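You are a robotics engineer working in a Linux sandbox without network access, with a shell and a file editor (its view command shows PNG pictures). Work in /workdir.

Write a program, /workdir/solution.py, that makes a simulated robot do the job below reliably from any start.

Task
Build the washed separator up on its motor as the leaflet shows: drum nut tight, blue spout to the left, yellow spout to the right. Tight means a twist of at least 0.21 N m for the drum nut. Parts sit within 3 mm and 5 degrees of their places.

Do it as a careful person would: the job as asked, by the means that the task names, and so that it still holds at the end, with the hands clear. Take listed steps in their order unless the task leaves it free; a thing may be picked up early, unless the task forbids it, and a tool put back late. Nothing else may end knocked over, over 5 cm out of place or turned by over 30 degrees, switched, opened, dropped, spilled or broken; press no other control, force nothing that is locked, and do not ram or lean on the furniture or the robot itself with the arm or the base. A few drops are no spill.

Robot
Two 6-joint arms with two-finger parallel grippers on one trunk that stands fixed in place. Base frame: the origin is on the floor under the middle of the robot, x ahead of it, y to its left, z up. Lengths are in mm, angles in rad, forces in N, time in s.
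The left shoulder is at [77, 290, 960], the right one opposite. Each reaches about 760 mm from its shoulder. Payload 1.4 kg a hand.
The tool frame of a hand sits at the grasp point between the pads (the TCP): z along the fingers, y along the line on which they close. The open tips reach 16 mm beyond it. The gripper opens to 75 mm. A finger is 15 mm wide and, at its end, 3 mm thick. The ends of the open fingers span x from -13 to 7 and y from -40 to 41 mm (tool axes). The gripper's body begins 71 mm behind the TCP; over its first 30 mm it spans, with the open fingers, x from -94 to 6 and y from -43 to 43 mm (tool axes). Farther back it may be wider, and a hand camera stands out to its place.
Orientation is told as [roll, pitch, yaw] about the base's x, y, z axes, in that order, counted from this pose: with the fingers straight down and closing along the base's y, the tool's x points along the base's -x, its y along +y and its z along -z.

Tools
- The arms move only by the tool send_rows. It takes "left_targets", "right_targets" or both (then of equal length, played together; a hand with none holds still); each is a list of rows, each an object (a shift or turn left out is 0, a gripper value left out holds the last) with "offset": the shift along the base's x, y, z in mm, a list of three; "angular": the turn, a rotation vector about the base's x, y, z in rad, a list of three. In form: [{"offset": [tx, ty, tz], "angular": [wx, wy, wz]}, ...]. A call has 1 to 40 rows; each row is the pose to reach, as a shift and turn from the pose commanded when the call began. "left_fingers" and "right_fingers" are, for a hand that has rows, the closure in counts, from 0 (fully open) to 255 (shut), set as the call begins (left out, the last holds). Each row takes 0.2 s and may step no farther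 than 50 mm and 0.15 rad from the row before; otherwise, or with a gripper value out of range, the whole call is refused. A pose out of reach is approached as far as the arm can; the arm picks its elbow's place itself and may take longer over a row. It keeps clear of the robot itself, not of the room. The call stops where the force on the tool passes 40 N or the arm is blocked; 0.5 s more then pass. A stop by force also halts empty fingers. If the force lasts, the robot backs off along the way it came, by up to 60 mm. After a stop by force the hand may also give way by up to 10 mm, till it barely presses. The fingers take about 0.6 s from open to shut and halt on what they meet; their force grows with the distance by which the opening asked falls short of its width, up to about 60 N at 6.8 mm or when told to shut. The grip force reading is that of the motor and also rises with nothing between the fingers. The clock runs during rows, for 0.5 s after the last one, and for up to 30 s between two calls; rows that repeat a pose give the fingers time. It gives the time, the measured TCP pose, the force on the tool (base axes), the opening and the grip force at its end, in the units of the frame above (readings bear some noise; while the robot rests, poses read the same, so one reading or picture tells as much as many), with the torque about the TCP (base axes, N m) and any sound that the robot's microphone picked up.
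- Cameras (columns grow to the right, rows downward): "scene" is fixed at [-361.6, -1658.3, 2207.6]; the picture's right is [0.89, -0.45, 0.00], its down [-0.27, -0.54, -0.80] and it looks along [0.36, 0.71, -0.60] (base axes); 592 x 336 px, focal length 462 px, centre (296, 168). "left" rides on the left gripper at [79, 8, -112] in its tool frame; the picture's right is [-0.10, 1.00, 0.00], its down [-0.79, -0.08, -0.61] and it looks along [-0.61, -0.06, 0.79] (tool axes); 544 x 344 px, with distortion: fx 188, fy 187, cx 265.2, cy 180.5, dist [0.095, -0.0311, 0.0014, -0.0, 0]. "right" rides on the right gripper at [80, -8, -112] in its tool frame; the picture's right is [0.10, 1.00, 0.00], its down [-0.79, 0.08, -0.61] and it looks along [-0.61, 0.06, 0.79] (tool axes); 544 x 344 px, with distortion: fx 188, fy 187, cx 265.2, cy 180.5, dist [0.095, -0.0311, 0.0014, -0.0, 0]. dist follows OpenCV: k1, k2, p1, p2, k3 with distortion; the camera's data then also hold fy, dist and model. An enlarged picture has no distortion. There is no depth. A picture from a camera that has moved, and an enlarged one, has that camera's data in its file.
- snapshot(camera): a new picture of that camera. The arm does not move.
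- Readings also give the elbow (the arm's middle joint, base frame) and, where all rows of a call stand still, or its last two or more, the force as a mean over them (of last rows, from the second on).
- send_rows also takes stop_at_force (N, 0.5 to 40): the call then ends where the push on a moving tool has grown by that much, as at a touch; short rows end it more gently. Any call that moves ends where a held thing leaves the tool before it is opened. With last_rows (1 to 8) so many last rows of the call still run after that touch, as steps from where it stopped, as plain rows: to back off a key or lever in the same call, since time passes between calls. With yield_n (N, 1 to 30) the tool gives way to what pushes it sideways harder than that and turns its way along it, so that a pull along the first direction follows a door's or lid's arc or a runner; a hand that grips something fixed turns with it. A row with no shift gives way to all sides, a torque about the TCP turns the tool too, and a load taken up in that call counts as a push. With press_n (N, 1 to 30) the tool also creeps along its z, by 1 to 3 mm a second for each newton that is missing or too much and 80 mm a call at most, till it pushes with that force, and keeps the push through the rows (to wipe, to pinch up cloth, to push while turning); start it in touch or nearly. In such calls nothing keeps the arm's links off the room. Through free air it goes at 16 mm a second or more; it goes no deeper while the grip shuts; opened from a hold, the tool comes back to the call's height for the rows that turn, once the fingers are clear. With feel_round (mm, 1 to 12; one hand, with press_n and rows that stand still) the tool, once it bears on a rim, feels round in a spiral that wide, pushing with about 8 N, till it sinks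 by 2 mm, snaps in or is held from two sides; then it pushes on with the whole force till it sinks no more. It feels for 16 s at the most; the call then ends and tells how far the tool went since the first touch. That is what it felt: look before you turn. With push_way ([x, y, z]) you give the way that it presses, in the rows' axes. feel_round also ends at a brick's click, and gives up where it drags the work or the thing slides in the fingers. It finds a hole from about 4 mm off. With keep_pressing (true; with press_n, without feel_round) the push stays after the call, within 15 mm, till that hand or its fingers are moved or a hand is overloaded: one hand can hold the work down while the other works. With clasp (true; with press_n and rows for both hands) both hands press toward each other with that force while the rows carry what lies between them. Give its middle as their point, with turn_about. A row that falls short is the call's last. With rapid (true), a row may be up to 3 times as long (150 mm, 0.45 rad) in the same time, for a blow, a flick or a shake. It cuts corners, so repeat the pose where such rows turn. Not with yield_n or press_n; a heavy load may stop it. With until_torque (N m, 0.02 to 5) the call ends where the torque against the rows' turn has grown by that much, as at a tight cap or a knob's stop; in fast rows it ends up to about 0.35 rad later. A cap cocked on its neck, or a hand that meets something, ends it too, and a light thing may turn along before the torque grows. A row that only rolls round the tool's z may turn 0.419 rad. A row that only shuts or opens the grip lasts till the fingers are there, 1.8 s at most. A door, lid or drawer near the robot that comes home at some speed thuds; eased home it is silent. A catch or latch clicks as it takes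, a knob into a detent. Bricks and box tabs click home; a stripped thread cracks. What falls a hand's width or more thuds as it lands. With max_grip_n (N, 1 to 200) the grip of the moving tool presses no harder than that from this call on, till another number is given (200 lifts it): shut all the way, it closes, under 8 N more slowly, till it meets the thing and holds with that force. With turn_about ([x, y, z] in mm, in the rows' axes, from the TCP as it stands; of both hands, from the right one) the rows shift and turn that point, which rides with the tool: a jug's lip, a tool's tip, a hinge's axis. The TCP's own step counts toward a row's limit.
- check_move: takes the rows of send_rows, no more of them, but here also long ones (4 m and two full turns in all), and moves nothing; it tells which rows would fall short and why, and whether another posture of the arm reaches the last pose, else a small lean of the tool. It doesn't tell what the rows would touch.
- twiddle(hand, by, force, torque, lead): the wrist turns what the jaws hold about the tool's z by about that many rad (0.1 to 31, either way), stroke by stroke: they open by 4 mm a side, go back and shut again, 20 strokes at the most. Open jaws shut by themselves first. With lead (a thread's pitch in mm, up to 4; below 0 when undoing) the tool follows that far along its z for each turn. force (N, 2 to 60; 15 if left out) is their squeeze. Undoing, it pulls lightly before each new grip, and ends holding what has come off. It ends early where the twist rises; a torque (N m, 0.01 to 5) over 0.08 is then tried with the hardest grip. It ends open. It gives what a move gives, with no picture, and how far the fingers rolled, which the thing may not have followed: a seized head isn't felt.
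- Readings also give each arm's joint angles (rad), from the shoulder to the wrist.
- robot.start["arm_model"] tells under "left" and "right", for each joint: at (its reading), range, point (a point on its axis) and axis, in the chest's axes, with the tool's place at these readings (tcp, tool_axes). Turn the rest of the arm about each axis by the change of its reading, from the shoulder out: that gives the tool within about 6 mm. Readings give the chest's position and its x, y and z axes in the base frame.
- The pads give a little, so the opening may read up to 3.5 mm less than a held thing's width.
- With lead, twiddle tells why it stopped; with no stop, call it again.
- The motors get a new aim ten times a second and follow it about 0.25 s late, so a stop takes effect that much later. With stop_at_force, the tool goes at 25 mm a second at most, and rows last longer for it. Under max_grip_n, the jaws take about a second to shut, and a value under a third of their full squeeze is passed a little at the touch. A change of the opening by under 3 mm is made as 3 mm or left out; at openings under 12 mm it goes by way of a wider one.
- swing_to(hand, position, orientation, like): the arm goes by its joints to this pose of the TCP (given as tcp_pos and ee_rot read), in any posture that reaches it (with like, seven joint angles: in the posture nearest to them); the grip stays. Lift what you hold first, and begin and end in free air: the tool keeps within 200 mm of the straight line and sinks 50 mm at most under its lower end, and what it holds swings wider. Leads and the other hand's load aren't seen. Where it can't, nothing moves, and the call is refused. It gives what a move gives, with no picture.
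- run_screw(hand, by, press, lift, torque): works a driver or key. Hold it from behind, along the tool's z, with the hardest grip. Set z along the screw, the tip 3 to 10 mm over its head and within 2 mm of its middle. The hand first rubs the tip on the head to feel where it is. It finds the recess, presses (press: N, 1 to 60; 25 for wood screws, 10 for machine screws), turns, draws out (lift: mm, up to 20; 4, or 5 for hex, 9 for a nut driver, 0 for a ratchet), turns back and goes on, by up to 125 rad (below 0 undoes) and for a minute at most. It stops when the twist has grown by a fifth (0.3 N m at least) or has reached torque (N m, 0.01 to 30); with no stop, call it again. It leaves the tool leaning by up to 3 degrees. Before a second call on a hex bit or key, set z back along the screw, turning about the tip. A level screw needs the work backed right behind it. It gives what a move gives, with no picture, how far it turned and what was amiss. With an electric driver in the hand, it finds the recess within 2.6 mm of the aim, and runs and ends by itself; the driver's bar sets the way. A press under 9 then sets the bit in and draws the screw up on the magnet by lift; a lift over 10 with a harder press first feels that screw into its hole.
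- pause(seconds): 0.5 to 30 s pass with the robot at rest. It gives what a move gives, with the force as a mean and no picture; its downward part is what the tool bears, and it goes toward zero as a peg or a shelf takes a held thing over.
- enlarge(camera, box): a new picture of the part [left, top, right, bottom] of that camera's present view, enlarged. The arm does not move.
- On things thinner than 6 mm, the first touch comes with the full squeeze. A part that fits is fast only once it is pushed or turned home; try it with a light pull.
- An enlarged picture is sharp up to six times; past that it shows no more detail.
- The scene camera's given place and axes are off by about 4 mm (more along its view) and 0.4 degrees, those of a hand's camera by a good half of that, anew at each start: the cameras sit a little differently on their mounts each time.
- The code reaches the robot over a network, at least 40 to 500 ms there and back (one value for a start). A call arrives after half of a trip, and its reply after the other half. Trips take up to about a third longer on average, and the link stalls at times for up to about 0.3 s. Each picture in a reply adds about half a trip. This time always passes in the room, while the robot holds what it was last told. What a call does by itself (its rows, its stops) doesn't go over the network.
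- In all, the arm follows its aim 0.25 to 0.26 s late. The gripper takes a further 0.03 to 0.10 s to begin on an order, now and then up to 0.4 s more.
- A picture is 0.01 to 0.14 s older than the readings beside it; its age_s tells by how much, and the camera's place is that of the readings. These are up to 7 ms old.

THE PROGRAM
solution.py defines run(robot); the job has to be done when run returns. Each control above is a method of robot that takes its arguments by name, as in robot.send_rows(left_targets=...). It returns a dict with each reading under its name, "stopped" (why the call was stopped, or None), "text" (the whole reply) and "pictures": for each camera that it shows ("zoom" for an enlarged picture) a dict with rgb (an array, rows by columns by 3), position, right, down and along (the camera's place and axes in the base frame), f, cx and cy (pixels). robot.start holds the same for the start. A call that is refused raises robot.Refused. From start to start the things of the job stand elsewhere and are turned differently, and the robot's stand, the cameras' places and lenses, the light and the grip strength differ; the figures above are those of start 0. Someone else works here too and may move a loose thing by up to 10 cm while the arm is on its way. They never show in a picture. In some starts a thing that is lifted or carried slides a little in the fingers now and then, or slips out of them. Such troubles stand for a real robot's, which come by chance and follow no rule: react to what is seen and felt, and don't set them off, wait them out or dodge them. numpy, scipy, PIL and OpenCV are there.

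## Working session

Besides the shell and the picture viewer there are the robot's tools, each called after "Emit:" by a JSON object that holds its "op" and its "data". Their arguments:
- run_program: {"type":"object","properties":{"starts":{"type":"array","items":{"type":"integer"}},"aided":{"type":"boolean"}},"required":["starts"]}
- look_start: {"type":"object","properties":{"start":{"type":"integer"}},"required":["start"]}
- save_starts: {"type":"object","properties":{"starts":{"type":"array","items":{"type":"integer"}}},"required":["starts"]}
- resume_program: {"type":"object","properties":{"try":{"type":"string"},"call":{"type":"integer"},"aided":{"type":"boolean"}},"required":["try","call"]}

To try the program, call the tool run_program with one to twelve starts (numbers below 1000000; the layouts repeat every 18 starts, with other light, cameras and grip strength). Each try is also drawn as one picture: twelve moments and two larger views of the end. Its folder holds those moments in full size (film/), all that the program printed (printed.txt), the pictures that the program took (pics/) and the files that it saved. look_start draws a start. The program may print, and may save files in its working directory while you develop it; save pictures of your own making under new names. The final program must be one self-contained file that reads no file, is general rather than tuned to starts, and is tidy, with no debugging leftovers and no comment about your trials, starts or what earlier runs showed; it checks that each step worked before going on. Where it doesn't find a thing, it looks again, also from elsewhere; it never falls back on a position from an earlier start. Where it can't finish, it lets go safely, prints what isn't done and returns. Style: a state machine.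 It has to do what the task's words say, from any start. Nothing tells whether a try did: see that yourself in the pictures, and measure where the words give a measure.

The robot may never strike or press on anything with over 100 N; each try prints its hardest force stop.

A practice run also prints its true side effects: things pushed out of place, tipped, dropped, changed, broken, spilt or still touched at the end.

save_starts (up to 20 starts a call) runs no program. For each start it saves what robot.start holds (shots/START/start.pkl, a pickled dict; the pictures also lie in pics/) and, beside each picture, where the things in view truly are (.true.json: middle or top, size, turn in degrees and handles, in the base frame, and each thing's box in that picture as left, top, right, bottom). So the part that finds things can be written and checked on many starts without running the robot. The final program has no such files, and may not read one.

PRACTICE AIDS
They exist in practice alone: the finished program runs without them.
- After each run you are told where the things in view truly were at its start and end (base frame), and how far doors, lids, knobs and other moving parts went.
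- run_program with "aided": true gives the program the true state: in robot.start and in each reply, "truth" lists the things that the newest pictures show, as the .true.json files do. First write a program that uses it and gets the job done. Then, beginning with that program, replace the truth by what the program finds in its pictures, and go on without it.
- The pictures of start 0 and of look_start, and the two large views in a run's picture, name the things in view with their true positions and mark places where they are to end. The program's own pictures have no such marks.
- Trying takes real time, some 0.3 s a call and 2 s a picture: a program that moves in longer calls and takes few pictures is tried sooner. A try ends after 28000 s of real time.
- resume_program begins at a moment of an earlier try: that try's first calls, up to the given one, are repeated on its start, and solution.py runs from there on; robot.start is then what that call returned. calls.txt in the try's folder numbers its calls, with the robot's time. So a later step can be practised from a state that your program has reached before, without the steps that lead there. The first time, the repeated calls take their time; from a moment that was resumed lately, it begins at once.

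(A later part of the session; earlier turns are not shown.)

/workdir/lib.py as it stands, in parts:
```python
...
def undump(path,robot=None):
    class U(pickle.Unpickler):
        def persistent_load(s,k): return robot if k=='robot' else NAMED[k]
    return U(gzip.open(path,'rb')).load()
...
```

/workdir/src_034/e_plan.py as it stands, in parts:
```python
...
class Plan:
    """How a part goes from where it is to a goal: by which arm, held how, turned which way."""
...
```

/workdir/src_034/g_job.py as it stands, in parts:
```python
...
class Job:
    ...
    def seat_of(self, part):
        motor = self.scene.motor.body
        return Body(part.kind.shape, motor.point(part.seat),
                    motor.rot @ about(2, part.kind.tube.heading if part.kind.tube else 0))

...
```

```bash
cd /workdir; cat src/e_plan.py; cat mock.py; grep -h "TROUBLE" runs/03[34]_*/log.txt | sed 's/.*TROUBLE//' | sort | uniq -c | sort -rn
```

```text
# ---------------------------------------------------------------- the things on the table, and ways among them

# Spheres that cover the robot: x, y, z in hand axes and radius. A finger's count from its pad.
FINGER_SPHERES = np.array([(-4.5, 1.5, -14, 2), (4, 1.5, -14, 2), (-4.5, 2, -6, 2.5), (9, 2, -6, 2.5),
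                           (-3.5, 3, 5, 3.5), (17, 2.5, 5, 3.5), (-2, 5, 18, 5), (24, 4, 18, 5), (2, 9, 35, 9),
                           (34, 7, 35, 8), (6, 13, 54, 13), (44, 10, 54, 12), (20, 12, 72, 14), (76, 10, 70, 12)])
BODY_SPHERES = np.array([(x, y, 86, 20) for x in (12, 45, 78) for y in (-26, 0, 26)]
                        + [(x, y, 78, 8) for x in (2, 30, 58, 86) for y in (-36, 36)]
                        + [(44, 0, z, 33) for z in (115, 145, 175)]
                        + [(x, 0, 127, 13) for x in (0, -25, -50)] + [(-87, 0, 122, 27), (82, 0, 102, 18)])
LINK_RADII = np.array([37, 42, 50, 42, 42, 42, 44, 50])
TIP_SPHERES = 6


def carried(spheres, pos, rot):
    """Spheres (x, y, z, radius) of a frame at these poses."""
    points = pos[..., None, :] + spheres[:, :3] @ inverse(rot)
    return np.concatenate([points, np.broadcast_to(spheres[:, 3:], points.shape[:-1] + (1,))], -1)


def arm_spheres(arm, q, opening, load=()):
    """Spheres round the arm at these joint readings: the fingers' tips first, the load last."""
    fingers = np.stack([(FINGER_SPHERES + [0, opening / 2, 0, 0]) * [1, side, 1, 1] for side in (1, -1)], 1)
    pos, rot = arm.calibration.hand_pose(arm.name, Posture(q))
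    _, _, (_, shoulder, elbow, cuff, wrist, _), axes = chain(q)
    links = np.stack([wrist + 60 * axes[4], (wrist + cuff) / 2, (shoulder + elbow) / 2]
                     + [cuff + t * (elbow - cuff) for t in np.linspace(0, 1, 5)], -2) + arm.foot
    return np.concatenate([carried(np.vstack([fingers.reshape(-1, 4), BODY_SPHERES]), pos, rot),
                           np.concatenate([links, 0 * links[..., :1] + LINK_RADII[:, None]], -1),
                           carried(np.reshape(load, (-1, 4)), pos, rot)], -2)


class Part:
    """One of the things to be built in. Its body is None while its place is not known."""

    def __init__(self, kind, seat):
        self.kind, self.seat = kind, seat
        self.body = self.landmark = self.hold = None
        self.height = kind.rest
        self.last_seen = None
        self.placed = False
        self.troubles = self.nudges = 0
        self.shunned = []

    def forget(self, pos):
        self.body, self.landmark, self.last_seen, self.shunned = None, None, pos, []

    def spheres(self, tube=True):
        """Spheres along its outline, in its own frame."""
        shape = self.kind.shape
        corners = cv2.approxPolyDP(shape.profile.astype(np.float32), 2, True)[:, 0]
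        rings = [np.c_[r * np.cos(a), r * np.sin(a), z + 0 * a, 1 + 0 * a] for r, z in corners
                 for a in [np.linspace(0, 2 * np.pi, int(r / 3) + 4, endpoint=False)]]
        return np.vstack(rings + ([self.kind.tube.spheres] if tube and self.kind.tube else []))


class Scene:
    """All that is known to stand on the table."""
    PEDESTAL = Shape([(0, -100), (90, -100), (90, 60), (0, 60)])
    PLATE_DROP, PLATE_HALF = 130.0, np.array([112., 425., 30.])
    AMPLE = 35.0
    # Waypoints round either end of a route: so far up, and so far back or to any side.
    LIFTS = ((35, 0), (70, 0), (70, 60), (110, 0), (110, 70), (160, 0), (160, 80), (160, 160), (220, 0), (220, 100),
             (220, 200), (290, 100), (290, 220))
    DODGES = ((5, 60), (110, 75))
    MOST_LEGS = 400

    def __init__(self, calibration, arms):
        self.calibration, self.arms = calibration, arms
        self.motor = Part(MOTOR, 0)
        self.parts = [Part(kind, kind.seat + DISC_PITCH * (kind is DISC) * LEAFLET[:k].count(DISC))
                      for k, kind in enumerate(LEAFLET)]
        self.supports = []
        self.rails = np.zeros((0, 4))
        self.unknown_height = 125.0

    def bodies(self, but=None):
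        return [part.body for part in [self.motor] + self.parts if part.body is not None and part is not but]

    def gaps(self, spheres, other=None, but=None, own=None):
        """How far each sphere is from the things on the table and from the other arm, if that is given."""
        points, reach = spheres[..., :3], spheres[..., 3:] + self.AMPLE
        gap = np.minimum(points[..., 2] - self.calibration.table - self.unknown_height, reach[..., 0])
        plate = np.mean([arm.foot for arm in self.arms.values()], 0) - self.PLATE_DROP * UP
        gap = np.minimum(gap, norm(np.maximum(abs(points - plate) - self.PLATE_HALF, 0)))
        low, high = (points - reach).reshape(-1, 3).min(0), (points + reach).reshape(-1, 3).max(0)
        pedestals = [Body(self.PEDESTAL, arm.foot) for arm in self.arms.values()]
        for body in self.bodies(but) + self.supports + pedestals:
            middle = body.point((body.shape.top + body.shape.bottom) / 2)
            extent = np.array([body.shape.radius] * 2 + [(body.shape.top - body.shape.bottom) / 2])
            if (middle + extent > low).all() and (middle - extent < high).all():
                near = (abs(points - middle) < extent + reach).all(-1)
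                if body is own:
                    near[..., :2 * TIP_SPHERES] = False
                if body in pedestals:
                    near &= spheres[..., 3] < 50
                gap[near] = np.minimum(gap[near], body.shape.distance(body.local(points[near])))
        groups = [self.rails]
        if other is not None:
            groups.append(arm_spheres(other, other.posture.q, other.opening)[2 * TIP_SPHERES:] + [0, 0, 0, 6])
        groups += [carried(part.kind.tube.spheres, part.body.pos, part.body.rot) for part in self.parts
                   if part.kind.tube and part.body is not None and part is not but]
        for group in groups:
            if len(group):
                around = group[:, 3].max() + reach
                near = ((points > group[:, :3].min(0) - around) & (points < group[:, :3].max(0) + around)).all(-1)
                apart = cdist(points[near], group[:, :3]) - group[:, 3]
                gap[near] = np.minimum(gap[near], apart.min(1))
        return gap - spheres[..., 3]

    def pose_costs(self, arm, pos, rot, opening, but=None, own=None):
        """What speaks against each pose: little room for the joints or round the hand."""
        q = arm.joints(pos, rot)
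        room = joint_room(q)
        costs = np.full(room.shape, np.inf)
        k = room > 0.03
        if k.any():
            spheres = arm_spheres(arm, q[k], opening)
            tips = np.arange(spheres.shape[1]) < 2 * TIP_SPHERES
            gap = self.gaps(spheres, None, but, own)
            ease = np.where(tips, gap / 3, (gap - 2) / np.clip(1.3 * spheres[..., 3], 6, 22)).min(1)
            costs[k] = np.where(ease > 0, 2 * np.maximum(0, 1 - ease) ** 2 + 2 * np.maximum(0, 1 - room[k] / 0.3) ** 2,
                                np.inf)
        return costs

    def hand_across(self, grip, foot, way, lifts):
        """The arm and attitude that take hold there with the jaws closing as nearly as may be along this way."""
        yaws, pitches = (a.ravel() for a in np.meshgrid(Plan.YAWS, np.arange(0, 0.85, 0.07)))
        rot = attitude(yaws, pitches)
        pos, arms = grip.hand_place(foot, rot, 0), list(self.arms.values())
        costs = np.array([np.max([self.pose_costs(arm, pos + lift * UP, rot, grip.opening) for lift in lifts], 0)
                          + 8 * np.cos(yaws - bearing(way)) ** 2 + pitches for arm in arms])
        if not np.isfinite(costs.min()):
            raise Trouble('there is no room for a hand')
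        hand, k = np.unravel_index(costs.argmin(), costs.shape)
        return arms[hand], rot[k]

    def room_for(self, part, spheres, pos, rot):
        """The gap to all else of these spheres of a part, were it put on the table like that."""
        kept, self.unknown_height = self.unknown_height, -100.0
        gaps = self.gaps(carried(spheres, pos, rot), None, part).min(-1)
        self.unknown_height = kept
        return gaps

    def free_spots(self, part):
        """Places on the table where the part can be put down, the roomiest and nearest to the motor first."""
        spots = self.area[self.area[:, 0] < self.motor.body.pos[0] - 20]
        spots = np.c_[spots, np.full(len(spots), self.calibration.table)]
        free = self.room_for(part, part.spheres(tube=False), spots, LEVEL)
        merit = np.where(free > 14, np.minimum(free, 35) - 0.05 * norm(spots - self.motor.body.pos), -np.inf)
        return spots[peaks(spots, merit, 55, 12)]

    def waypoints(self, arm, q):
        """Joint readings for the hand over and round the place that it has at q."""
        pos, rot = self.calibration.hand_pose(arm.name, Posture(q))
        inward = unit((arm.foot - pos) * FLAT)
        shifts = [rise * UP + back * inward for rise, back in self.LIFTS]
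        shifts += [rise * UP + aside * way for rise, aside in self.DODGES
                   for way in about(2, np.arange(8) * np.pi / 4) @ inward]
        tilts = turn(np.outer([0, 0.15, 0.3, 0.45], np.cross(UP, inward))) @ rot
        options = arm.joints(pos + np.array(shifts)[:, None], tilts)
        return [row[room > 0.05][0] for row, room in zip(options, joint_room(options)) if room.max() > 0.05]

    def clearances(self, arm, path, opening, part=None):
        """The least gap at each of the joint readings, with the part that is held."""
        load = () if part is None else carried(part.spheres(), *part.hold)
        return self.gaps(arm_spheres(arm, path, opening, load), arm.other).min(-1)

    def route(self, arm, goal, opening, part=None):
        """A dense joint path to the goal that keeps clear of things, with the part that is held."""
        nodes = np.array([arm.aim(), goal] + self.waypoints(arm, arm.aim()) + self.waypoints(arm, goal))
        at_nodes = self.clearances(arm, nodes, opening, part)
        places = np.stack([chain(nodes)[0], chain(nodes)[2][4]], 1)
        lengths = np.maximum(norm(places[:, None] - places).max(-1), 150 * abs(nodes[:, None] - nodes).max(-1))

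        def stretch(i, j):
            return np.linspace(nodes[i], nodes[j], int(max(lengths[i, j] / 9, 3)))

        def wanted(path):
            from_ends = norm(chain(path)[0][:, None] - places[:2, 0])
            return np.minimum(margin, (at_nodes[:2] - 2.5 + 0.012 * margin * from_ends).min(1))

        for margin in (22, 14, 8):
            costs, checked = np.where(at_nodes < wanted(nodes), np.inf, lengths + 25), set()
            while len(checked) < self.MOST_LEGS:
                total, before = dijkstra(costs, indices=0, return_predecessors=True)
                if not np.isfinite(total[1]):
                    break
                way = [1]
                while way[0] != 0:
                    way.insert(0, before[way[0]])
                legs = list(zip(way, way[1:]))
                for leg in [leg for leg in legs if leg not in checked]:
                    path = stretch(*leg)
                    checked.add(leg)
                    if (self.clearances(arm, path, opening, part) < wanted(path)).any():
                        costs[leg] = np.inf
                        break
                else:
                    return np.vstack([stretch(*leg) for leg in legs])
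        raise Trouble('there is no clear way')


class Plan:
    """How a part goes from where it is to a goal: by which arm, held how, turned which way."""
    PITCHES = np.arange(-0.28, 1.1, 0.07)
    YAWS = np.linspace(-np.pi, np.pi, 48, endpoint=False)
    STAND_OFF = (45.0, 6.0)
    HOVER = 12.0

    def __init__(self, scene, part, goal):
        self.scene, self.part = scene, part
        self.sides = np.array([1, -1] if part.kind.grip.offset else [0])
        on_axis = norm((part.body.pos - goal.pos) * FLAT) < 30
        self.lift = goal.pos[2] - part.seat + part.kind.clear + self.HOVER - part.body.pos[2] if on_axis else part.kind.lift
        take = self.costs(part.body, [self.lift], self.STAND_OFF[0], shunned=part.shunned)
        rise = part.kind.clear + self.HOVER - part.seat - part.kind.drop
        put = self.costs(goal, [0.35 * rise, rise], 15, part.kind.drop)
        best = self.join(take, put)
        self.goal, self.final = goal, True
        if best[0] > 5:
            detour = min(self.detours(take, put), key=lambda way: way[0], default=(np.inf,))
            if detour[0] + 3 < best[0]:
                _, best, self.goal = detour
                self.final = False
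        if not np.isfinite(best[0]):
            raise Trouble('no grip on the %s is in reach' % part.kind.name)
        self.cost, hand, side, pitch, take_yaw, put_yaw = best
        self.arm, self.side = scene.arms[HANDS[hand]], self.sides[side]
        self.take_rot, self.put_rot = (part.kind.grip.attitude(self.yaw(body) + self.YAWS[k], self.PITCHES[pitch], self.side)
                                       for body, k in ((part.body, take_yaw), (self.goal, put_yaw)))

    def retreat(self):
        """How far the open hand rises from the part till it is over everything there."""
        kind = self.part.kind
        return max(kind.depth() + 15, self.final * (kind.clear + 10 - self.part.seat - kind.drop - kind.grip.height))

    def yaw(self, body):
        return bearing(body.rot[:, 0]) if self.part.kind.tube else 0.0

    def costs(self, body, lifts, above, drop=0.0, bare=False, shunned=()):
        """The costs of having the hand on the part there, by hand, side, pitch and yaw from the part's."""
        scene, part, grip = self.scene, self.part, self.part.kind.grip
        yaws = self.yaw(body) + self.YAWS
        rot = grip.attitude(yaws, self.PITCHES[:, None], self.sides[:, None, None])
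        pos = grip.hand_place(body.pos, rot, self.sides[:, None, None, None]) + drop * UP
        kept, part.body = part.body, None if bare else body
        table = []
        for arm in scene.arms.values():
            aside = wrap(yaws - bearing(body.pos - arm.foot))
            worst = np.zeros(pos.shape[:-1])
            costs = worst + np.where(abs(aside) < 1.7, 0.4 * aside ** 2 + 1.2 * abs(self.PITCHES[:, None]), np.inf)
            for failed in [failed for by, failed in shunned if by is arm]:
                costs += 3 * np.maximum(0, 1 - norm(norm(rot - failed)) / 0.8)
            stations = [(pos + lift * UP, grip.width, part) for lift in lifts]
            stations += [(pos + lift * UP, grip.opening, None) for lift in (0, part.kind.depth() + above)]
            for place, opening, but in stations:
                k = np.isfinite(costs + worst)
                if k.any():
                    worst[k] = np.maximum(worst[k], scene.pose_costs(arm, place[k], rot[k], opening, but, part.body))
            table.append(costs + worst)
        part.body = kept
        return np.array(table)

    def join(self, take, put):
        """The cheapest pairing: cost, hand, side, pitch, and the yaws for taking and putting."""
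        if self.part.kind.tube:
            total = take + put
            k = np.unravel_index(total.argmin(), total.shape)
            return total[k], *k, k[-1]
        total = take.min(-1) + put.min(-1)
        k = np.unravel_index(total.argmin(), total.shape)
        return total[k], *k, take[k].argmin(), put[k].argmin()

    def detours(self, take, put):
        """Ways by a free spot of the table, where the part changes hands or is gripped anew."""
        scene, part = self.scene, self.part
        for spot in scene.free_spots(part):
            there = self.costs(Body(part.kind.shape, spot), [40], self.STAND_OFF[0], bare=True)
            for n in range(0, len(self.YAWS), 2) if part.kind.tube else [0]:
                rot = about(2, n * 2 * np.pi / len(self.YAWS))
                if not part.kind.tube or scene.room_for(part, part.kind.tube.spheres, spot, rot) > 14:
                    turned = np.roll(there, -n, -1)
                    first = self.join(take, turned)
                    yield first[0] + 1.3 * self.join(turned, put)[0], first, Body(part.kind.shape, spot, rot)


class Strokes:
    """The drum spins freely: where one hand holds its cover, and the arc in which the other turns the nut."""
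    STEP = 0.07
    APART = 10.0
    OVER = 28.0
    WAY_IN = np.array([(0, 0, 0), (0, 0, 22), (-25, 0, 50)])

    def __init__(self, scene, cover, nut):
        self.scene, self.cover, self.nut = scene, cover, nut
        self.drum, self.seat = cover.body.pos, cover.body.point(COVER.shape.top)
        arms = list(scene.arms.values())
        best = max((way for pair in (arms, arms[::-1]) for way in self.ways(*pair)), key=lambda way: way[0], default=None)
        if best is None:
            raise Trouble('there is no room to hold the drum and turn the nut')
        self.merit, self.holder, self.turner, self.hold_yaw, self.hold_pitch, self.pitch, self.start, self.end = best

    def holder_pose(self, stage, yaw=None, pitch=None):
        yaw, pitch = (self.hold_yaw, self.hold_pitch) if yaw is None else (yaw, pitch)
        rot = attitude(yaw, pitch)
        return DRUM_GRIP.hand_place(self.drum, rot, 0) + about(2, yaw) @ self.WAY_IN[stage], rot

    def turner_pose(self, yaw, lift=0.0):
        rot = attitude(yaw, self.pitch)
        return TURNING_GRIP.hand_place(self.seat + lift * UP, rot, 0), rot

    def looking_yaw(self, lift):
        """The first yaw of the arc at which the turning hand's camera looks well past the holding hand."""
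        yaws = np.linspace(self.start, self.end, 12)
        pos, rot = self.turner_pose(yaws, lift)
        eyes = pos + rot @ self.scene.calibration.mount(self.turner.name)[0]
        sight = np.linspace(eyes, self.seat, 12)[:9].reshape(-1, 3)
        holder = arm_spheres(self.holder, self.holder.posture.q, DRUM_GRIP.width)
        gaps = (cdist(sight, holder[:, :3]) - holder[:, 3]).min(1).reshape(-1, len(yaws)).min(0)
        return yaws[np.minimum(gaps, 20).argmax()]

    def ways(self, holder, turner):
        scene, foot = self.scene, self.seat
        hold_yaws, hold_pitches = (a.ravel() for a in np.meshgrid(
            bearing(foot - holder.foot) + np.arange(-1.2, 1.21, 0.12), np.arange(0.7, 1.5, 0.08)))
        poses = [self.holder_pose(stage, hold_yaws, hold_pitches) for stage in range(len(self.WAY_IN))]
        hold_costs = np.max([scene.pose_costs(holder, *pose, Arm.WIDEST, self.cover) for pose in poses], 0)
        yaws = bearing(foot - turner.foot) + np.arange(1.6, -1.61, -self.STEP)
        pitches = np.arange(0.14, 0.8, 0.07)
        rot = attitude(yaws[None], pitches[:, None])
        pos = TURNING_GRIP.hand_place(foot, rot, 0)
        free = np.all([scene.pose_costs(turner, pos + rise * UP, rot, NUT.grip.opening, self.nut) < 1.7
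                       for rise in (3, 32)], 0)
        if not free.any():
            return
        own = arm_spheres(turner, turner.joints(pos[free], rot[free]), NUT.grip.opening)
        for k in np.flatnonzero(hold_costs < 1.7):
            other = arm_spheres(holder, holder.joints(poses[0][0][k], poses[0][1][k]), DRUM_GRIP.width)
            apart = (cdist(own[..., :3].reshape(-1, 3), other[:, :3]) - other[:, 3]).min(1).reshape(len(own), -1)
            clear = free.copy()
            clear[free] = (apart - own[..., 3]).min(1) > self.APART
            for pitch, row in zip(pitches, clear):
                for first, last in np.flatnonzero(np.diff(np.r_[0, row, 0])).reshape(-1, 2):
                    arc = min(yaws[first] - yaws[last - 1], 2.0)
                    if arc > 0.4:
                        yield (np.log(arc) - 0.35 * hold_costs[k] - 0.5 * pitch, holder, turner, hold_yaws[k],
                               hold_pitches[k], pitch, yaws[first], yaws[first] - arc)
exec(open('/workdir/lib.py').read())
sol.log=lambda *a: print(*a)
class Fake:
    class Refused(Exception): pass
    truth=None
    def __init__(s): s.n=0; s.stop=None
    def send_rows(s,**k):
        s.n+=1; r={'stopped':None,'text':''}
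        for h,a in s.job.arms.items():
            pos,rot,_,_=chain(a.commanded); op=a.opening
            if h+'_targets' in k:
                rows=k[h+'_targets']
                prev=np.zeros(3)
                for x in rows: assert norm(np.array(x['offset'])-prev)<50; prev=np.array(x['offset'])
                t=rows[-1]
                if 'until_torque' in k and s.stop: t=rows[min(s.stop.pop(0),len(rows)-1)]; r['stopped']='the torque grew' if t is not rows[-1] else None
                pos=pos+t['offset']; rot=turn(t['angular'])@rot
                if h+'_fingers' in k: op=max(75*(1-k[h+'_fingers']/255),s.w)
            r.update({h+'_tcp_pos':pos+a.foot,h+'_ee_rot':Rotation.from_matrix(rot).as_euler('xyz'),h+'_opening':op,h+'_contact_force':[0,0,0],h+'_moment':[0,0,0]})
        return r
def load(f,v):
    r=Fake(); j=undump(f,r); r.job=j
    for p in j.scene.parts: p.nudges=0
    view=undump(v)[0]; Arm.look=lambda s,p=None:view
    return r,j
if __name__=='__main__':
    r,j=load(glob.glob('runs/033_start30/s/*_check_ring.pkl')[0],'runs/033_start30/v/0143.pkl'); r.w=69; j.state='check_ring'
    for _ in range(4): j.step(); print(j.state,r.n)
    r,j=load(sorted(glob.glob('runs/033_start24/s/*_turn_nut_nut.pkl'))[-4],'runs/033_start24/v/0442.pkl'); r.w=30.2
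    j.twist,j.stops=0.42,0; r.stop=[8,99,12,11,2]
    while j.state=='turn_nut': j.step(); print(j.state,r.n)
      9  the cone disc is not to be seen
      8  the yellow spout does not sit right
      6  the cone disc does not sit right
      4  the milk bowl does not sit right
      4  no grip on the cone disc is in reach
      3  the cone disc is not to be seen in the hand
      2  the milk plug does not sit right
      2  the milk bowl does not go in
      2  the drum nut does not get tight
      2  the drum cover is not where it was
      2  the drum base is not where it was
      2  the dividing disc does not sit right
      2  the cone disc is not in the hand
      1  the separator does not look as it should
      1  the milk plug is not to be seen
      1  the milk bowl is not where it was
      1  the hand does not get to the dividing disc
      1  the float does not sit right
      1  the drum cover does not go home
      1  the dividing disc does not go in
      1  the cone disc is not where it was
      1  the blue spout is not in the hand
      1  the blue spout does not sit right
      1  the arm was stopped: stopped in row 6 (left hand): the held thing left the tool; the commanded pose is now the measured one
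      1  the arm was stopped: stopped in row 5 (left hand): the held thing left the tool; the commanded pose is now the measured one
```

```bash
cd /workdir; cat > rt.py <<'E'
exec(open('/workdir/lib.py').read())
for d in sorted(glob.glob('/workdir/runs/03[34]_*')):
    out=[]
    for nm in ('chamber','float','bowl','plug'):
        fs=sorted(glob.glob(d+f'/s/*_check_{nm}.pkl'))
        if not fs: continue
        j=undump(fs[-1]); 
        if not j.plan.final: continue
        j.part.body.pos=j.part.body.pos+[1.5,-1.5,0]
        try: p=Plan(j.scene,j.part,j.seat_of(j.part)); out.append(f'{nm} {p.cost:.1f} {p.final}')
        except Trouble as e: out.append(f'{nm} NONE')
    print(d[-7:],out,flush=True)
E
time python3 rt.py; grep -h -B2 -A28 "the float does not sit right" runs/03[34]_*/log.txt | grep -E "==|sits|held|plan" | cut -c1-200
```

```text
start23 ['chamber 0.8 True', 'float 0.7 True', 'bowl 1.2 True', 'plug 1.3 True']
start24 ['chamber 1.3 True', 'float 1.3 True', 'bowl 1.6 True', 'plug 1.8 True']
start26 []
start27 ['chamber 1.3 True', 'float 1.4 True', 'bowl 1.6 True', 'plug 1.8 True']
start28 ['chamber 1.0 True', 'float 1.0 True', 'bowl 1.3 True', 'plug 1.5 True']
start29 []
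start30 []
start31 ['chamber 1.3 True', 'float 1.3 True', 'bowl 1.6 True', 'plug 1.8 True']
start32 ['chamber 1.2 True', 'float 1.2 True', 'bowl 1.4 True', 'plug 1.7 True']
start33 []
start34 []
start43 ['chamber 1.3 True', 'float 1.2 True', 'bowl 1.5 True', 'plug 1.8 True']
start36 ['chamber 1.4 True', 'float 1.3 True', 'bowl 1.6 True', 'plug 1.9 True']
start37 ['chamber 1.4 True', 'float 1.3 True', 'bowl 1.7 True', 'plug 2.0 True']
start38 ['chamber 1.4 True', 'float 1.3 True', 'bowl 1.6 True', 'plug 1.9 True']
start39 ['chamber 1.3 True', 'float 1.2 True', 'bowl 1.5 True', 'plug 1.8 True']
start40 ['chamber 1.2 True', 'float 1.0 True', 'bowl 1.4 True', 'plug 1.7 True']
start44 ['chamber 1.3 True', 'float 1.3 True', 'bowl 1.6 True', 'plug 1.8 True']
start46 ['chamber 1.0 True', 'float 1.0 True', 'bowl 1.3 True', 'plug 1.5 True']
start47 ['chamber 1.5 True', 'float 1.4 True', 'bowl 1.7 True', 'plug 2.0 True']
start48 ['chamber 1.4 True', 'float 1.3 True', 'bowl 1.6 True', 'plug 1.9 True']
start51 ['chamber 1.3 True', 'float 1.2 True', 'bowl 1.5 True', 'plug 1.8 True']
start52 ['chamber 1.2 True', 'float 1.2 True', 'bowl 1.5 True', 'plug 1.8 True']
start53 ['chamber 0.9 True', 'float 0.9 True', 'bowl 1.3 True', 'plug 1.5 True']
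[566 885s]    sits float [ 2.61  1.78 -1.54] 0.4 0.0 0.86 80
[566 885s] == recover float believed [547.  154.4 910.2] true [547.0, 152.0, 922.0] z[911.0, 933.0] tilt 0 yaw -109.0
[567 887s] == choose float believed [547.  154.4 910.2] true [547.0, 152.0, 922.0] z[911.0, 933.0] tilt 0 yaw -109.0
[567 887s] plan float left 0 (-15, 28) (-15, 28) 1.2 
[567 887s] == approach float believed [547.  154.4 910.2] true [547.0, 152.0, 922.0] z[911.0, 933.0] tilt 0 yaw -109.0
[571 891s] == grasp float believed [546.  154.8 911.6] true [547.0, 152.0, 922.0] z[911.0, 933.0] tilt 0 yaw -109.0
[576 898s] == carry float believed [546.4 154.6 970.1] true [547.0, 152.0, 980.0] z[969.0, 991.0] tilt 0 yaw -109.0
[577 899s] == align float believed [544.3 152.  967.3] true [545.0, 150.0, 977.0] z[966.0, 988.0] tilt 1 yaw -109.0
[578 899s]    held float 0.69 [ 0.39  0.24 -0.98] [-0.76 -0.07]
[578 899s] == insert float believed [544.8 151.9 966.6] true [545.0, 150.0, 977.0] z[966.0, 988.0] tilt 1 yaw -109.0
real	0m5.138s
user	0m5.048s
sys	0m0.076s
```

```bash
cd /workdir; cat src/f_find.py
```

```text
# ---------------------------------------------------------------- looking for things

class Eyes:
    """Finds and measures things with the hands' cameras, and learns the arms' errors from them."""
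    # Where to look over the table from: bearing (toward the other arm), reach, height and pitch.
    POSTS = ((0.5, 390, 1010, 0.25), (0.6, 270, 990, -0.05), (-0.35, 270, 990, -0.05), (-0.4, 400, 1010, 0.3),
             (0.05, 430, 990, 0.3), (0.95, 360, 1000, 0.15), (-0.85, 350, 1000, 0.15))
    REST = (-0.6, 300, 1030, 0.3)
    SURE = 0.72

    def __init__(self, scene):
        self.scene, self.calibration, self.arms = scene, scene.calibration, scene.arms
        self.motor_views = []
        self.support_marks = []

    def travel(self, arm, pos, rot, opening=None, part=None):
        """Takes the hand to a pose by a clear way, with the other arm at rest."""
        for other in self.arms.values():
            if other is not arm:
                self.rest(other)
        self.go(arm, arm.joints(pos, rot), opening, part)

    def go(self, arm, goal, opening=None, part=None):
        if joint_room(goal) < 0:
            raise Trouble('a pose is out of reach')
        for _ in range(3):
            early = opening is not None and all(self.scene.gaps(arm_spheres(arm, arm.posture.q, width)).min() > 10
                                                for width in np.linspace(arm.opening, opening, 4))
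            path = self.scene.route(arm, goal, max(arm.opening, opening if early else 0), part)
            stopped = arm.follow(path, opening=opening if early else None)
            if not stopped or norm(chain(goal)[0] - chain(arm.posture.q)[0]) < 6:
                return arm.grip(opening) if opening is not None and not early else None
            if part is not None and arm.opening < part.kind.grip.width - 5:
                break
        raise Trouble('the arm was stopped: %s' % stopped)

    def rise(self, arm, height, part=None):
        """Takes the hand straight up, by as much of this height as is in reach and clear."""
        pos, rot = arm.pose()
        heights = np.linspace(0, max(height, 0), 25)
        path = arm.joints(pos + heights[:, None] * UP, rot)
        gaps = self.scene.clearances(arm, path, arm.opening, part)
        heights = heights[np.cumprod((joint_room(path) > 0) & (gaps > min(gaps[0] - 4, 12))) > 0]
        if len(heights) and heights[-1] > 2:
            arm.move(pos + heights[-1] * UP, rot, 50)

    def post_pose(self, arm, post):
        heading, reach, height, pitch = post
        yaw = -np.sign(arm.foot[1]) * heading
        pos = arm.foot * FLAT + about(2, yaw) @ [reach, 0, height]
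        options = attitude(yaw, pitch + np.arange(0, 0.6, 0.04))
        return pos, options[np.argmax(joint_room(arm.joints(pos, options)) > 0.08)]

    def rest(self, arm):
        pos, rot = self.post_pose(arm, self.REST)
        if norm(arm.pose()[0] - pos) > 60:
            self.go(arm, arm.joints(pos, rot))

    def overlook(self, arm, post):
        self.travel(arm, *self.post_pose(arm, post), opening=Arm.WIDEST)
        return arm.look()

    def face(self, arm, point, distance, yaw=0.0, pitch=0.2, above=0.25, opening=None):
        """Brings the camera this far from the point, as near to the wanted attitude as there is room for."""
        yaws, pitches, distances = (a.ravel() for a in np.meshgrid(
            np.arange(-1.2, 1.21, 0.15), np.arange(-0.2, 1.01, 0.1), distance + np.array([0, 35, 80, 140, 220])))
        rot = attitude(bearing(point - arm.foot) + yaws, pitches)
        eye = self.calibration.mount(arm.name)[0]
        sight = about(1, above) @ unit([0, 0, -16] - eye)
        pos = point - distances[:, None] * (rot @ sight) - rot @ eye
        costs = (self.scene.pose_costs(arm, pos, rot, opening or arm.opening) + 2 * (yaws - yaw) ** 2
                 + 3 * (pitches - pitch) ** 2 + (distances - distance) / 100)
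        if not np.isfinite(costs.min()):
            raise Trouble('there is no place to look from')
        self.travel(arm, pos[costs.argmin()], rot[costs.argmin()], opening)

    def examine(self, arm, guess, leeway, but=None):
        """An enlarged picture of a body, with room for a spout's tube, and the fit to it."""
        points = frame_points(guess, 5 + 2 * leeway[0])
        if but is not None and but.kind.tube:
            points = np.vstack([points, guess.pos + grid([125, 125, 0], 125)[1::2]])
        view = arm.look(points)
        return view, match(view, guess, leeway, self.scene.bodies(but))

    def vantages(self, point, distance, above):
        """Brings one camera after the other to look at the point from several sides, and yields its arm."""
        arms = sorted(self.arms.values(), key=lambda arm: norm(point - arm.foot))
        for arm, yaw in [(arm, yaw) for yaws in ((0, 0.5), (-0.5,)) for arm in arms for yaw in yaws]:
            try:
                self.face(arm, point, distance, yaw, 0.15, above)
            except Trouble:
                continue
            yield arm

    def sight_tube(self, part, view, slight):
        """How far a spout's tube is turned from where it is thought to be. More than a slight turn
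        is believed only where two views agree on it."""
        body, tube, others = part.body, part.kind.tube, self.scene.bodies(part)
        sights = (self.examine(arm, body, (2.5, 2.5, 2.5, 0.02), part)
                  for arm in self.vantages(body.pos + body.rot @ [70, 0, 15], 260, 0.3))
        seen = []
        for view, fit in itertools.chain([(view, body)], sights):
            turned = tube.turn_in(view, Body(fit.shape, fit.pos, body.rot), others, 0.5)
            if turned is not None:
                if abs(turned) < slight or any(abs(turned - other) < slight for other in seen):
                    return turned
                seen.append(turned)
        if not seen:
            raise Trouble('the tube of the %s is not to be seen' % part.kind.name)
        return min(seen, key=abs)

    def learn(self):
        """Solves the calibration anew and moves the known things with it."""
        self.calibration.solve()
        scene = self.scene
        for part in [scene.motor] + scene.parts:
            if part.placed:
                part.body.pos = scene.motor.body.point(part.seat)
            elif part.body is not None and part.landmark is not None:
                part.body.pos = self.calibration.place(part.landmark, part.height)
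        for body, (landmark, height) in zip(scene.supports, self.support_marks):
            body.pos = self.calibration.place(landmark, height)

    def orient(self, arm):
        """Sights the spouts, which stand out by their colour, while the camera may still be many degrees off."""
        spouts = [part for part in self.scene.parts if part.kind.tube]
        places = grid([330, 700, 0], 7) + [470, 0, self.calibration.table]
        for post in self.POSTS:
            view = self.overlook(arm, post)
            pos, rot = arm.pose()
            eye, axes, found = view.eye, view.axes, []
            for error in np.array([0, -4, 4, -8, 8, -12, 12]) * DEG:
                tilt = turn(error * rot[:, 1])
                view.eye, view.axes = pos + tilt @ (eye - pos), tilt @ axes
                for part in spouts:
                    for _, place in seek(view, part.kind.shape, places, 1):
                        fit = match(view, Body(part.kind.shape, place), (5, 5, 12, 0.05))
                        found.append((fit.support * min(fit.count, 120), part,
                                      Body(fit.shape, eye + (fit.pos - view.eye) @ tilt, tilt.T @ fit.rot)))
            for _, part, guess in sorted(found, key=lambda entry: -entry[0])[:2]:
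                close, fit = self.examine(arm, guess, (3, 3, 8, 0.03))
                if fit.support > 0.85 and fit.count > 150:
                    self.calibration.add(arm.name, close, fit, self.calibration.new_landmark(fit.pos), 0)
                    self.calibration.solve(4)
                    return self.learn()
        raise Trouble('no spout is to be seen')

    def study_motor(self, arm):
        """Sights the motor from several sides, and the fingertips against it."""
        motor = self.scene.motor
        for distance, yaw, pitch in ((300, 0.6, 0.25), (280, 0, 0.7), (290, -0.6, 0.35)):
            self.face(arm, motor.body.point(60), distance, yaw, pitch, 0.3)
            view, fit = self.examine(arm, motor.body, (8, 8, 6, 0.02), motor)
            if fit.support > self.SURE:
                self.calibration.add(arm.name, view, fit, motor.landmark, 0)
                self.motor_views.append((view, fit))
                self.learn()
        for yaw in (0, 0.4, -0.4):
            self.face(arm, motor.body.point(90), 230, yaw, 0.3, 0, opening=36)
            if sight_fingers(arm) == 2:
                break
        self.learn()

    def read_motor_turn(self):
        angles = np.arange(-30, 30.1, 0.25) * DEG
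        scores = sum(lug_scores(view, fit, angles) for view, fit in self.motor_views)
        self.scene.motor.body.rot = about(2, angles[np.argmax(scores)])

    def places_for(self, kind, height):
        """Where on the table a part of this kind may be, given what is known to stand there."""
        places = grid([330, 800, 0], np.clip(kind.shape.radius / 7, 3, 6)) + [470, 0, self.calibration.table + height]
        places = places[np.min([norm((places - arm.foot) * FLAT) for arm in self.arms.values()], 0) < 740]
        for body in self.scene.bodies():
            places = places[norm((places - body.pos) * FLAT) > 0.8 * (min(body.shape.radius, 60) + kind.shape.radius)]
        return places

    def recognise(self, arm, view, parts, heights=None):
        """Seeks the parts in a whole view, and takes a closer look at what seems to be one."""
        for kind in dict.fromkeys(part.kind for part in parts):
            missing = [part for part in parts if part.kind is kind and part.body is None]
            arm.refresh(view)
            found = []
            for height in (heights or [kind.rest]) if missing else ():
                for _, place in seek(view, kind.shape, self.places_for(kind, height), len(missing) + 3):
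                    fit = Fit(view, Body(kind.shape, place), (4, 4, 3, 0.015), self.scene.bodies(), 2.5)
                    if fit.support > 0.45 and view.sees(frame_points(fit, 0)).mean() > 0.65:
                        found.append((fit, height))
            found.sort(key=lambda entry: -entry[0].support * entry[0].colour)
            misses = 0
            for rough, height in found:
                if missing and misses < 2 and all(
                        norm((rough.pos - body.pos) * FLAT) > kind.shape.radius for body in self.scene.bodies()):
                    if self.confirm(arm, missing[0], Body(kind.shape, rough.pos), height):
                        missing.pop(0)
                    else:
                        misses += 1

    def confirm(self, arm, part, guess, height):
        kind = part.kind
        view, fit = self.examine(arm, guess, (3, 3, 4, 0.015), part)
        if fit.support < self.SURE or fit.colour < 0.35 or abs(fit.measured.pos[2] - self.calibration.table - height) > 18:
            return False
        heading = kind.tube.turn_in(view, Body(kind.shape, fit.pos), self.scene.bodies(part)) if kind.tube else 0
        if heading is None:
            return False
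        part.body, part.height = Body(kind.shape, fit.pos, about(2, heading)), height
        part.landmark = self.calibration.new_landmark(fit.pos)
        self.calibration.add(arm.name, view, fit, part.landmark, height)
        if height == kind.rest and kind in SUPPORTS and self.scene.unknown_height:
            self.scene.supports.append(Body(SUPPORTS[kind], fit.pos))
            self.support_marks.append((part.landmark, height))
        self.learn()
        return True

    def sweep(self, parts, heights=None):
        """Looks over the table from one post after another till the parts are found."""
        for posts in (self.POSTS[:2], self.POSTS[2:4], self.POSTS[4:]):
            for hand in reversed(HANDS):
                for post in posts:
                    if any(part.body is None for part in parts):
                        self.recognise(self.arms[hand], self.overlook(self.arms[hand], post), parts, heights)

    def search(self, part):
        """Looks for a part round the place where it was last, then all over the table."""
        heights = list(dict.fromkeys([0, part.kind.rest, BOARD_TOP]))
        if part.last_seen is not None:
            point = part.last_seen * FLAT + self.calibration.table * UP
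            arm = min(self.arms.values(), key=lambda arm: norm(point - arm.foot))
            for yaw in (0, 0.6, -0.6):
                if part.body is None:
                    self.face(arm, point, 320, yaw, 0.1, 0.3, Arm.WIDEST)
                    self.recognise(arm, arm.look(), [part], heights)
        self.sweep([part], heights)

    def survey(self):
        """Finds the motor and, as far as they are to be seen, all parts."""
        scene = self.scene
        for arm in self.arms.values():
            self.orient(arm)
        self.sweep([scene.motor])
        if scene.motor.body is None:
            raise Trouble('the motor is not to be seen')
        for hand in reversed(HANDS):
            self.study_motor(self.arms[hand])
        self.read_motor_turn()
        self.sweep(sorted(scene.parts, key=lambda part: (part.kind.shape.colour in ('pale', 'black', 'brass'),
                                                         -part.kind.shape.radius)))
        self.lay_out()

    def lay_out(self):
        """Works out the rack's rails and the stretch of the table that things have stood on."""
        scene = self.scene
        scene.unknown_height = 0.0
        pegs = np.array([body.pos[:2] for body in scene.supports if body.shape is not STAND]).reshape(-1, 2)
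        steps = (pegs[:, None] - pegs).reshape(-1, 2)
        steps = steps[(norm(steps) > 70) & (norm(steps) < 105)]
        heading = np.angle(np.exp(4j * bearing(steps)).sum()) / 4
        for body in scene.supports:
            if body.shape is BOARD:
                scene.rails = carried(RAILS, body.pos, about(2, heading))
        places = grid([330, 800, 0], 20)[:, :2] + [470, 0]
        scene.area = places[Delaunay([body.pos[:2] for body in scene.bodies()]).find_simplex(places) >= 0]
```

```bash
cd /workdir; ls runs/034_start36 | head -20; cat src/a_geo.py
```

```text
calls.txt
film
film.png
log.txt
pics
printed.txt
s
solution.py
v
import itertools

import cv2
import numpy as np
from scipy.sparse.csgraph import dijkstra
from scipy.spatial import Delaunay
from scipy.spatial.distance import cdist
from scipy.spatial.transform import Rotation

# Lengths are in mm and angles in rad. A hand's attitude is the identity with the fingers straight
# down and the camera on the robot's side; "hand axes" are the base axes carried along with it.
HANDS = ('left', 'right')
UP = np.array([0., 0., 1.])
FLAT = np.array([1., 1., 0.])
LEVEL = np.eye(3)
DEG = np.pi / 180


class Trouble(Exception):
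    """A step did not work."""


def norm(v):
    return np.linalg.norm(v, axis=-1)


def unit(v):
    return v / (norm(v)[..., None] + 1e-12)


def wrap(angle):
    return (angle + np.pi) % (2 * np.pi) - np.pi


def bearing(v):
    return np.arctan2(v[..., 1], v[..., 0])


def about(axis, angle):
    """Rotation matrices about the x, y or z axis (0, 1, 2)."""
    angle = np.asarray(angle, float)
    i, j = (axis + 1) % 3, (axis + 2) % 3
    m = np.zeros(angle.shape + (3, 3))
    m[..., axis, axis] = 1
    m[..., i, i] = m[..., j, j] = np.cos(angle)
    m[..., j, i] = np.sin(angle)
    m[..., i, j] = -m[..., j, i]
    return m


def turn(vector):
    vector = np.asarray(vector, float)
    return Rotation.from_rotvec(vector.reshape(-1, 3)).as_matrix().reshape(vector.shape + (3,))


def turn_vector(matrix):
    return Rotation.from_matrix(matrix).as_rotvec()


def swing(a, b):
    """The shortest rotation from direction a to direction b."""
    axis = np.cross(a, b)
    return turn(unit(axis) * np.arctan2(norm(axis), np.dot(a, b)))


def apply(matrix, v):
    return (matrix @ np.asarray(v, float)[..., None])[..., 0]


def inverse(matrix):
    return np.swapaxes(matrix, -1, -2)


def attitude(yaw, pitch):
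    """Fingers leaning by pitch from straight down toward the bearing yaw, jaws level."""
    return about(2, yaw) @ about(1, -np.asarray(pitch, float))


def lean(rot):
    return np.arccos(np.clip(rot[2, 2], -1, 1))


# ---------------------------------------------------------------- the arms' kinematics

UPPER_ARM = np.array([0., 0., 264.])
FOREARM = np.array([245., 0., 60.])
SHOULDER = np.array([20., 0., 0.])
WRIST = np.array([0., 0., -74.])
TOOL = np.array([-44., 0., -166.3])
JOINT_LOW = np.array([-2.0, -1.0, 0.55, -1.53, -1.53, -2.05])
JOINT_HIGH = np.array([2.0, 2.05, 2.75, 1.53, 1.53, 2.05])
LINK_MASS = (1.24, 0.85, 0.46, 0.35, 0.8)


def chain(q):
    """TCP, attitude, joint points and joint axes, from the foot of the arm."""
    q = np.moveaxis(q, -1, 0)
    plane = about(2, q[0])
    shoulder = apply(plane, SHOULDER)
    elbow = shoulder + apply(plane @ about(1, q[1]), UPPER_ARM)
    cuff = elbow + apply(plane @ about(1, q[1] + q[2] - np.pi / 2), FOREARM)
    pitched = plane @ about(1, q[1] + q[2] + q[3] - np.pi)
    wrist = cuff + apply(pitched, WRIST)
    rot = pitched @ about(0, q[4]) @ about(2, q[5])
    side = plane[..., 1]
    return (wrist + apply(rot, TOOL), rot, [0 * shoulder, shoulder, elbow, cuff, wrist, wrist],
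            [plane[..., 2], side, side, side, pitched[..., 0], rot[..., 2]])


def joints_for(pos, rot):
    """The elbow-up joint angles for a pose; a pose out of reach gives a stretched elbow."""
    wrist = pos - apply(rot, TOOL)
    yaw = bearing(wrist)
    back = about(2, -yaw)
    m = back @ rot
    pitch = np.arctan2(m[..., 0, 2], m[..., 2, 2])
    cuff = apply(back, wrist) - apply(about(1, pitch), WRIST) - SHOULDER
    a, b = norm(UPPER_ARM), norm(FOREARM)
    bend = np.arccos(np.clip((norm(cuff) ** 2 - a * a - b * b) / (2 * a * b), -1, 1))
    lift = np.arctan2(cuff[..., 0], cuff[..., 2]) - np.arctan2(b * np.sin(bend), a + b * np.cos(bend))
    elbow = bend + np.arctan2(FOREARM[2], FOREARM[0])
    return np.stack([yaw, lift, elbow, pitch + np.pi - lift - elbow,
                     -np.arcsin(np.clip(m[..., 1, 2], -1, 1)),
                     np.arctan2(m[..., 1, 0], m[..., 1, 1])], -1)


def joint_room(q):
    return np.minimum(q - JOINT_LOW, JOINT_HIGH - q).min(-1)


def gravity_torques(q):
    _, rot, p, axes = chain(q)
    centres = [(p[1] + p[2]) / 2, (p[2] + p[3]) / 2, 0.4 * p[3] + 0.6 * p[4] + 30 * axes[4], p[4],
               p[4] + apply(rot, [-8, 0, -70])]
    torques = np.zeros(q.shape)
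    for j in range(1, 6):
        arm = sum(m * (c - p[j]) for m, c in zip(LINK_MASS[j - 1:], centres[j - 1:]))
        torques[..., j] = 9.81e-3 * (arm[..., 0] * axes[j][..., 1] - arm[..., 1] * axes[j][..., 0])
    return torques


# How a real arm departs from its readings. Each error has a usual value and a spread.
ZERO, GIVE, FOOT_TILT, FOOT_SHIFT, CAMERA_SHIFT, CAMERA_TURN = (
    slice(0, 6), slice(6, 12), slice(12, 15), slice(15, 18), slice(18, 21), slice(21, 24))
USUAL = np.r_[np.zeros(6), np.array([0, .04, 0, .45, .7, 0]) * DEG, np.zeros(12)]
SPREAD = np.r_[np.array([.6, 1, 1.2, 3.5, 1.5, 2.5, 0, .03, .08, .3, .4, 0, .5, .9, 0]) * DEG,
               12, 3, 2.5, 1.4, 1.4, 1.4, np.full(3, .2 * DEG)]
PLAY_BY_MOTION = np.array([.1, 0, 0, 0, .03, .03]) * DEG
PLAY_BY_WEIGHT = np.array([0, 0, 0, .06, .06, .06]) * DEG


def joint_errors(errors, torques, slack):
    return (errors[..., ZERO] + errors[..., GIVE] * torques
            + PLAY_BY_WEIGHT * np.tanh(torques / 0.03) - PLAY_BY_MOTION * slack)


def true_pose(errors, q, torques, slack):
    """Where the hand really is, from the nominal foot, at the read joint angles q."""
    pos, rot, _, _ = chain(q + joint_errors(errors, torques, slack))
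    tilt = turn(errors[..., FOOT_TILT])
    return apply(tilt, pos) + errors[..., FOOT_SHIFT], tilt @ rot
```

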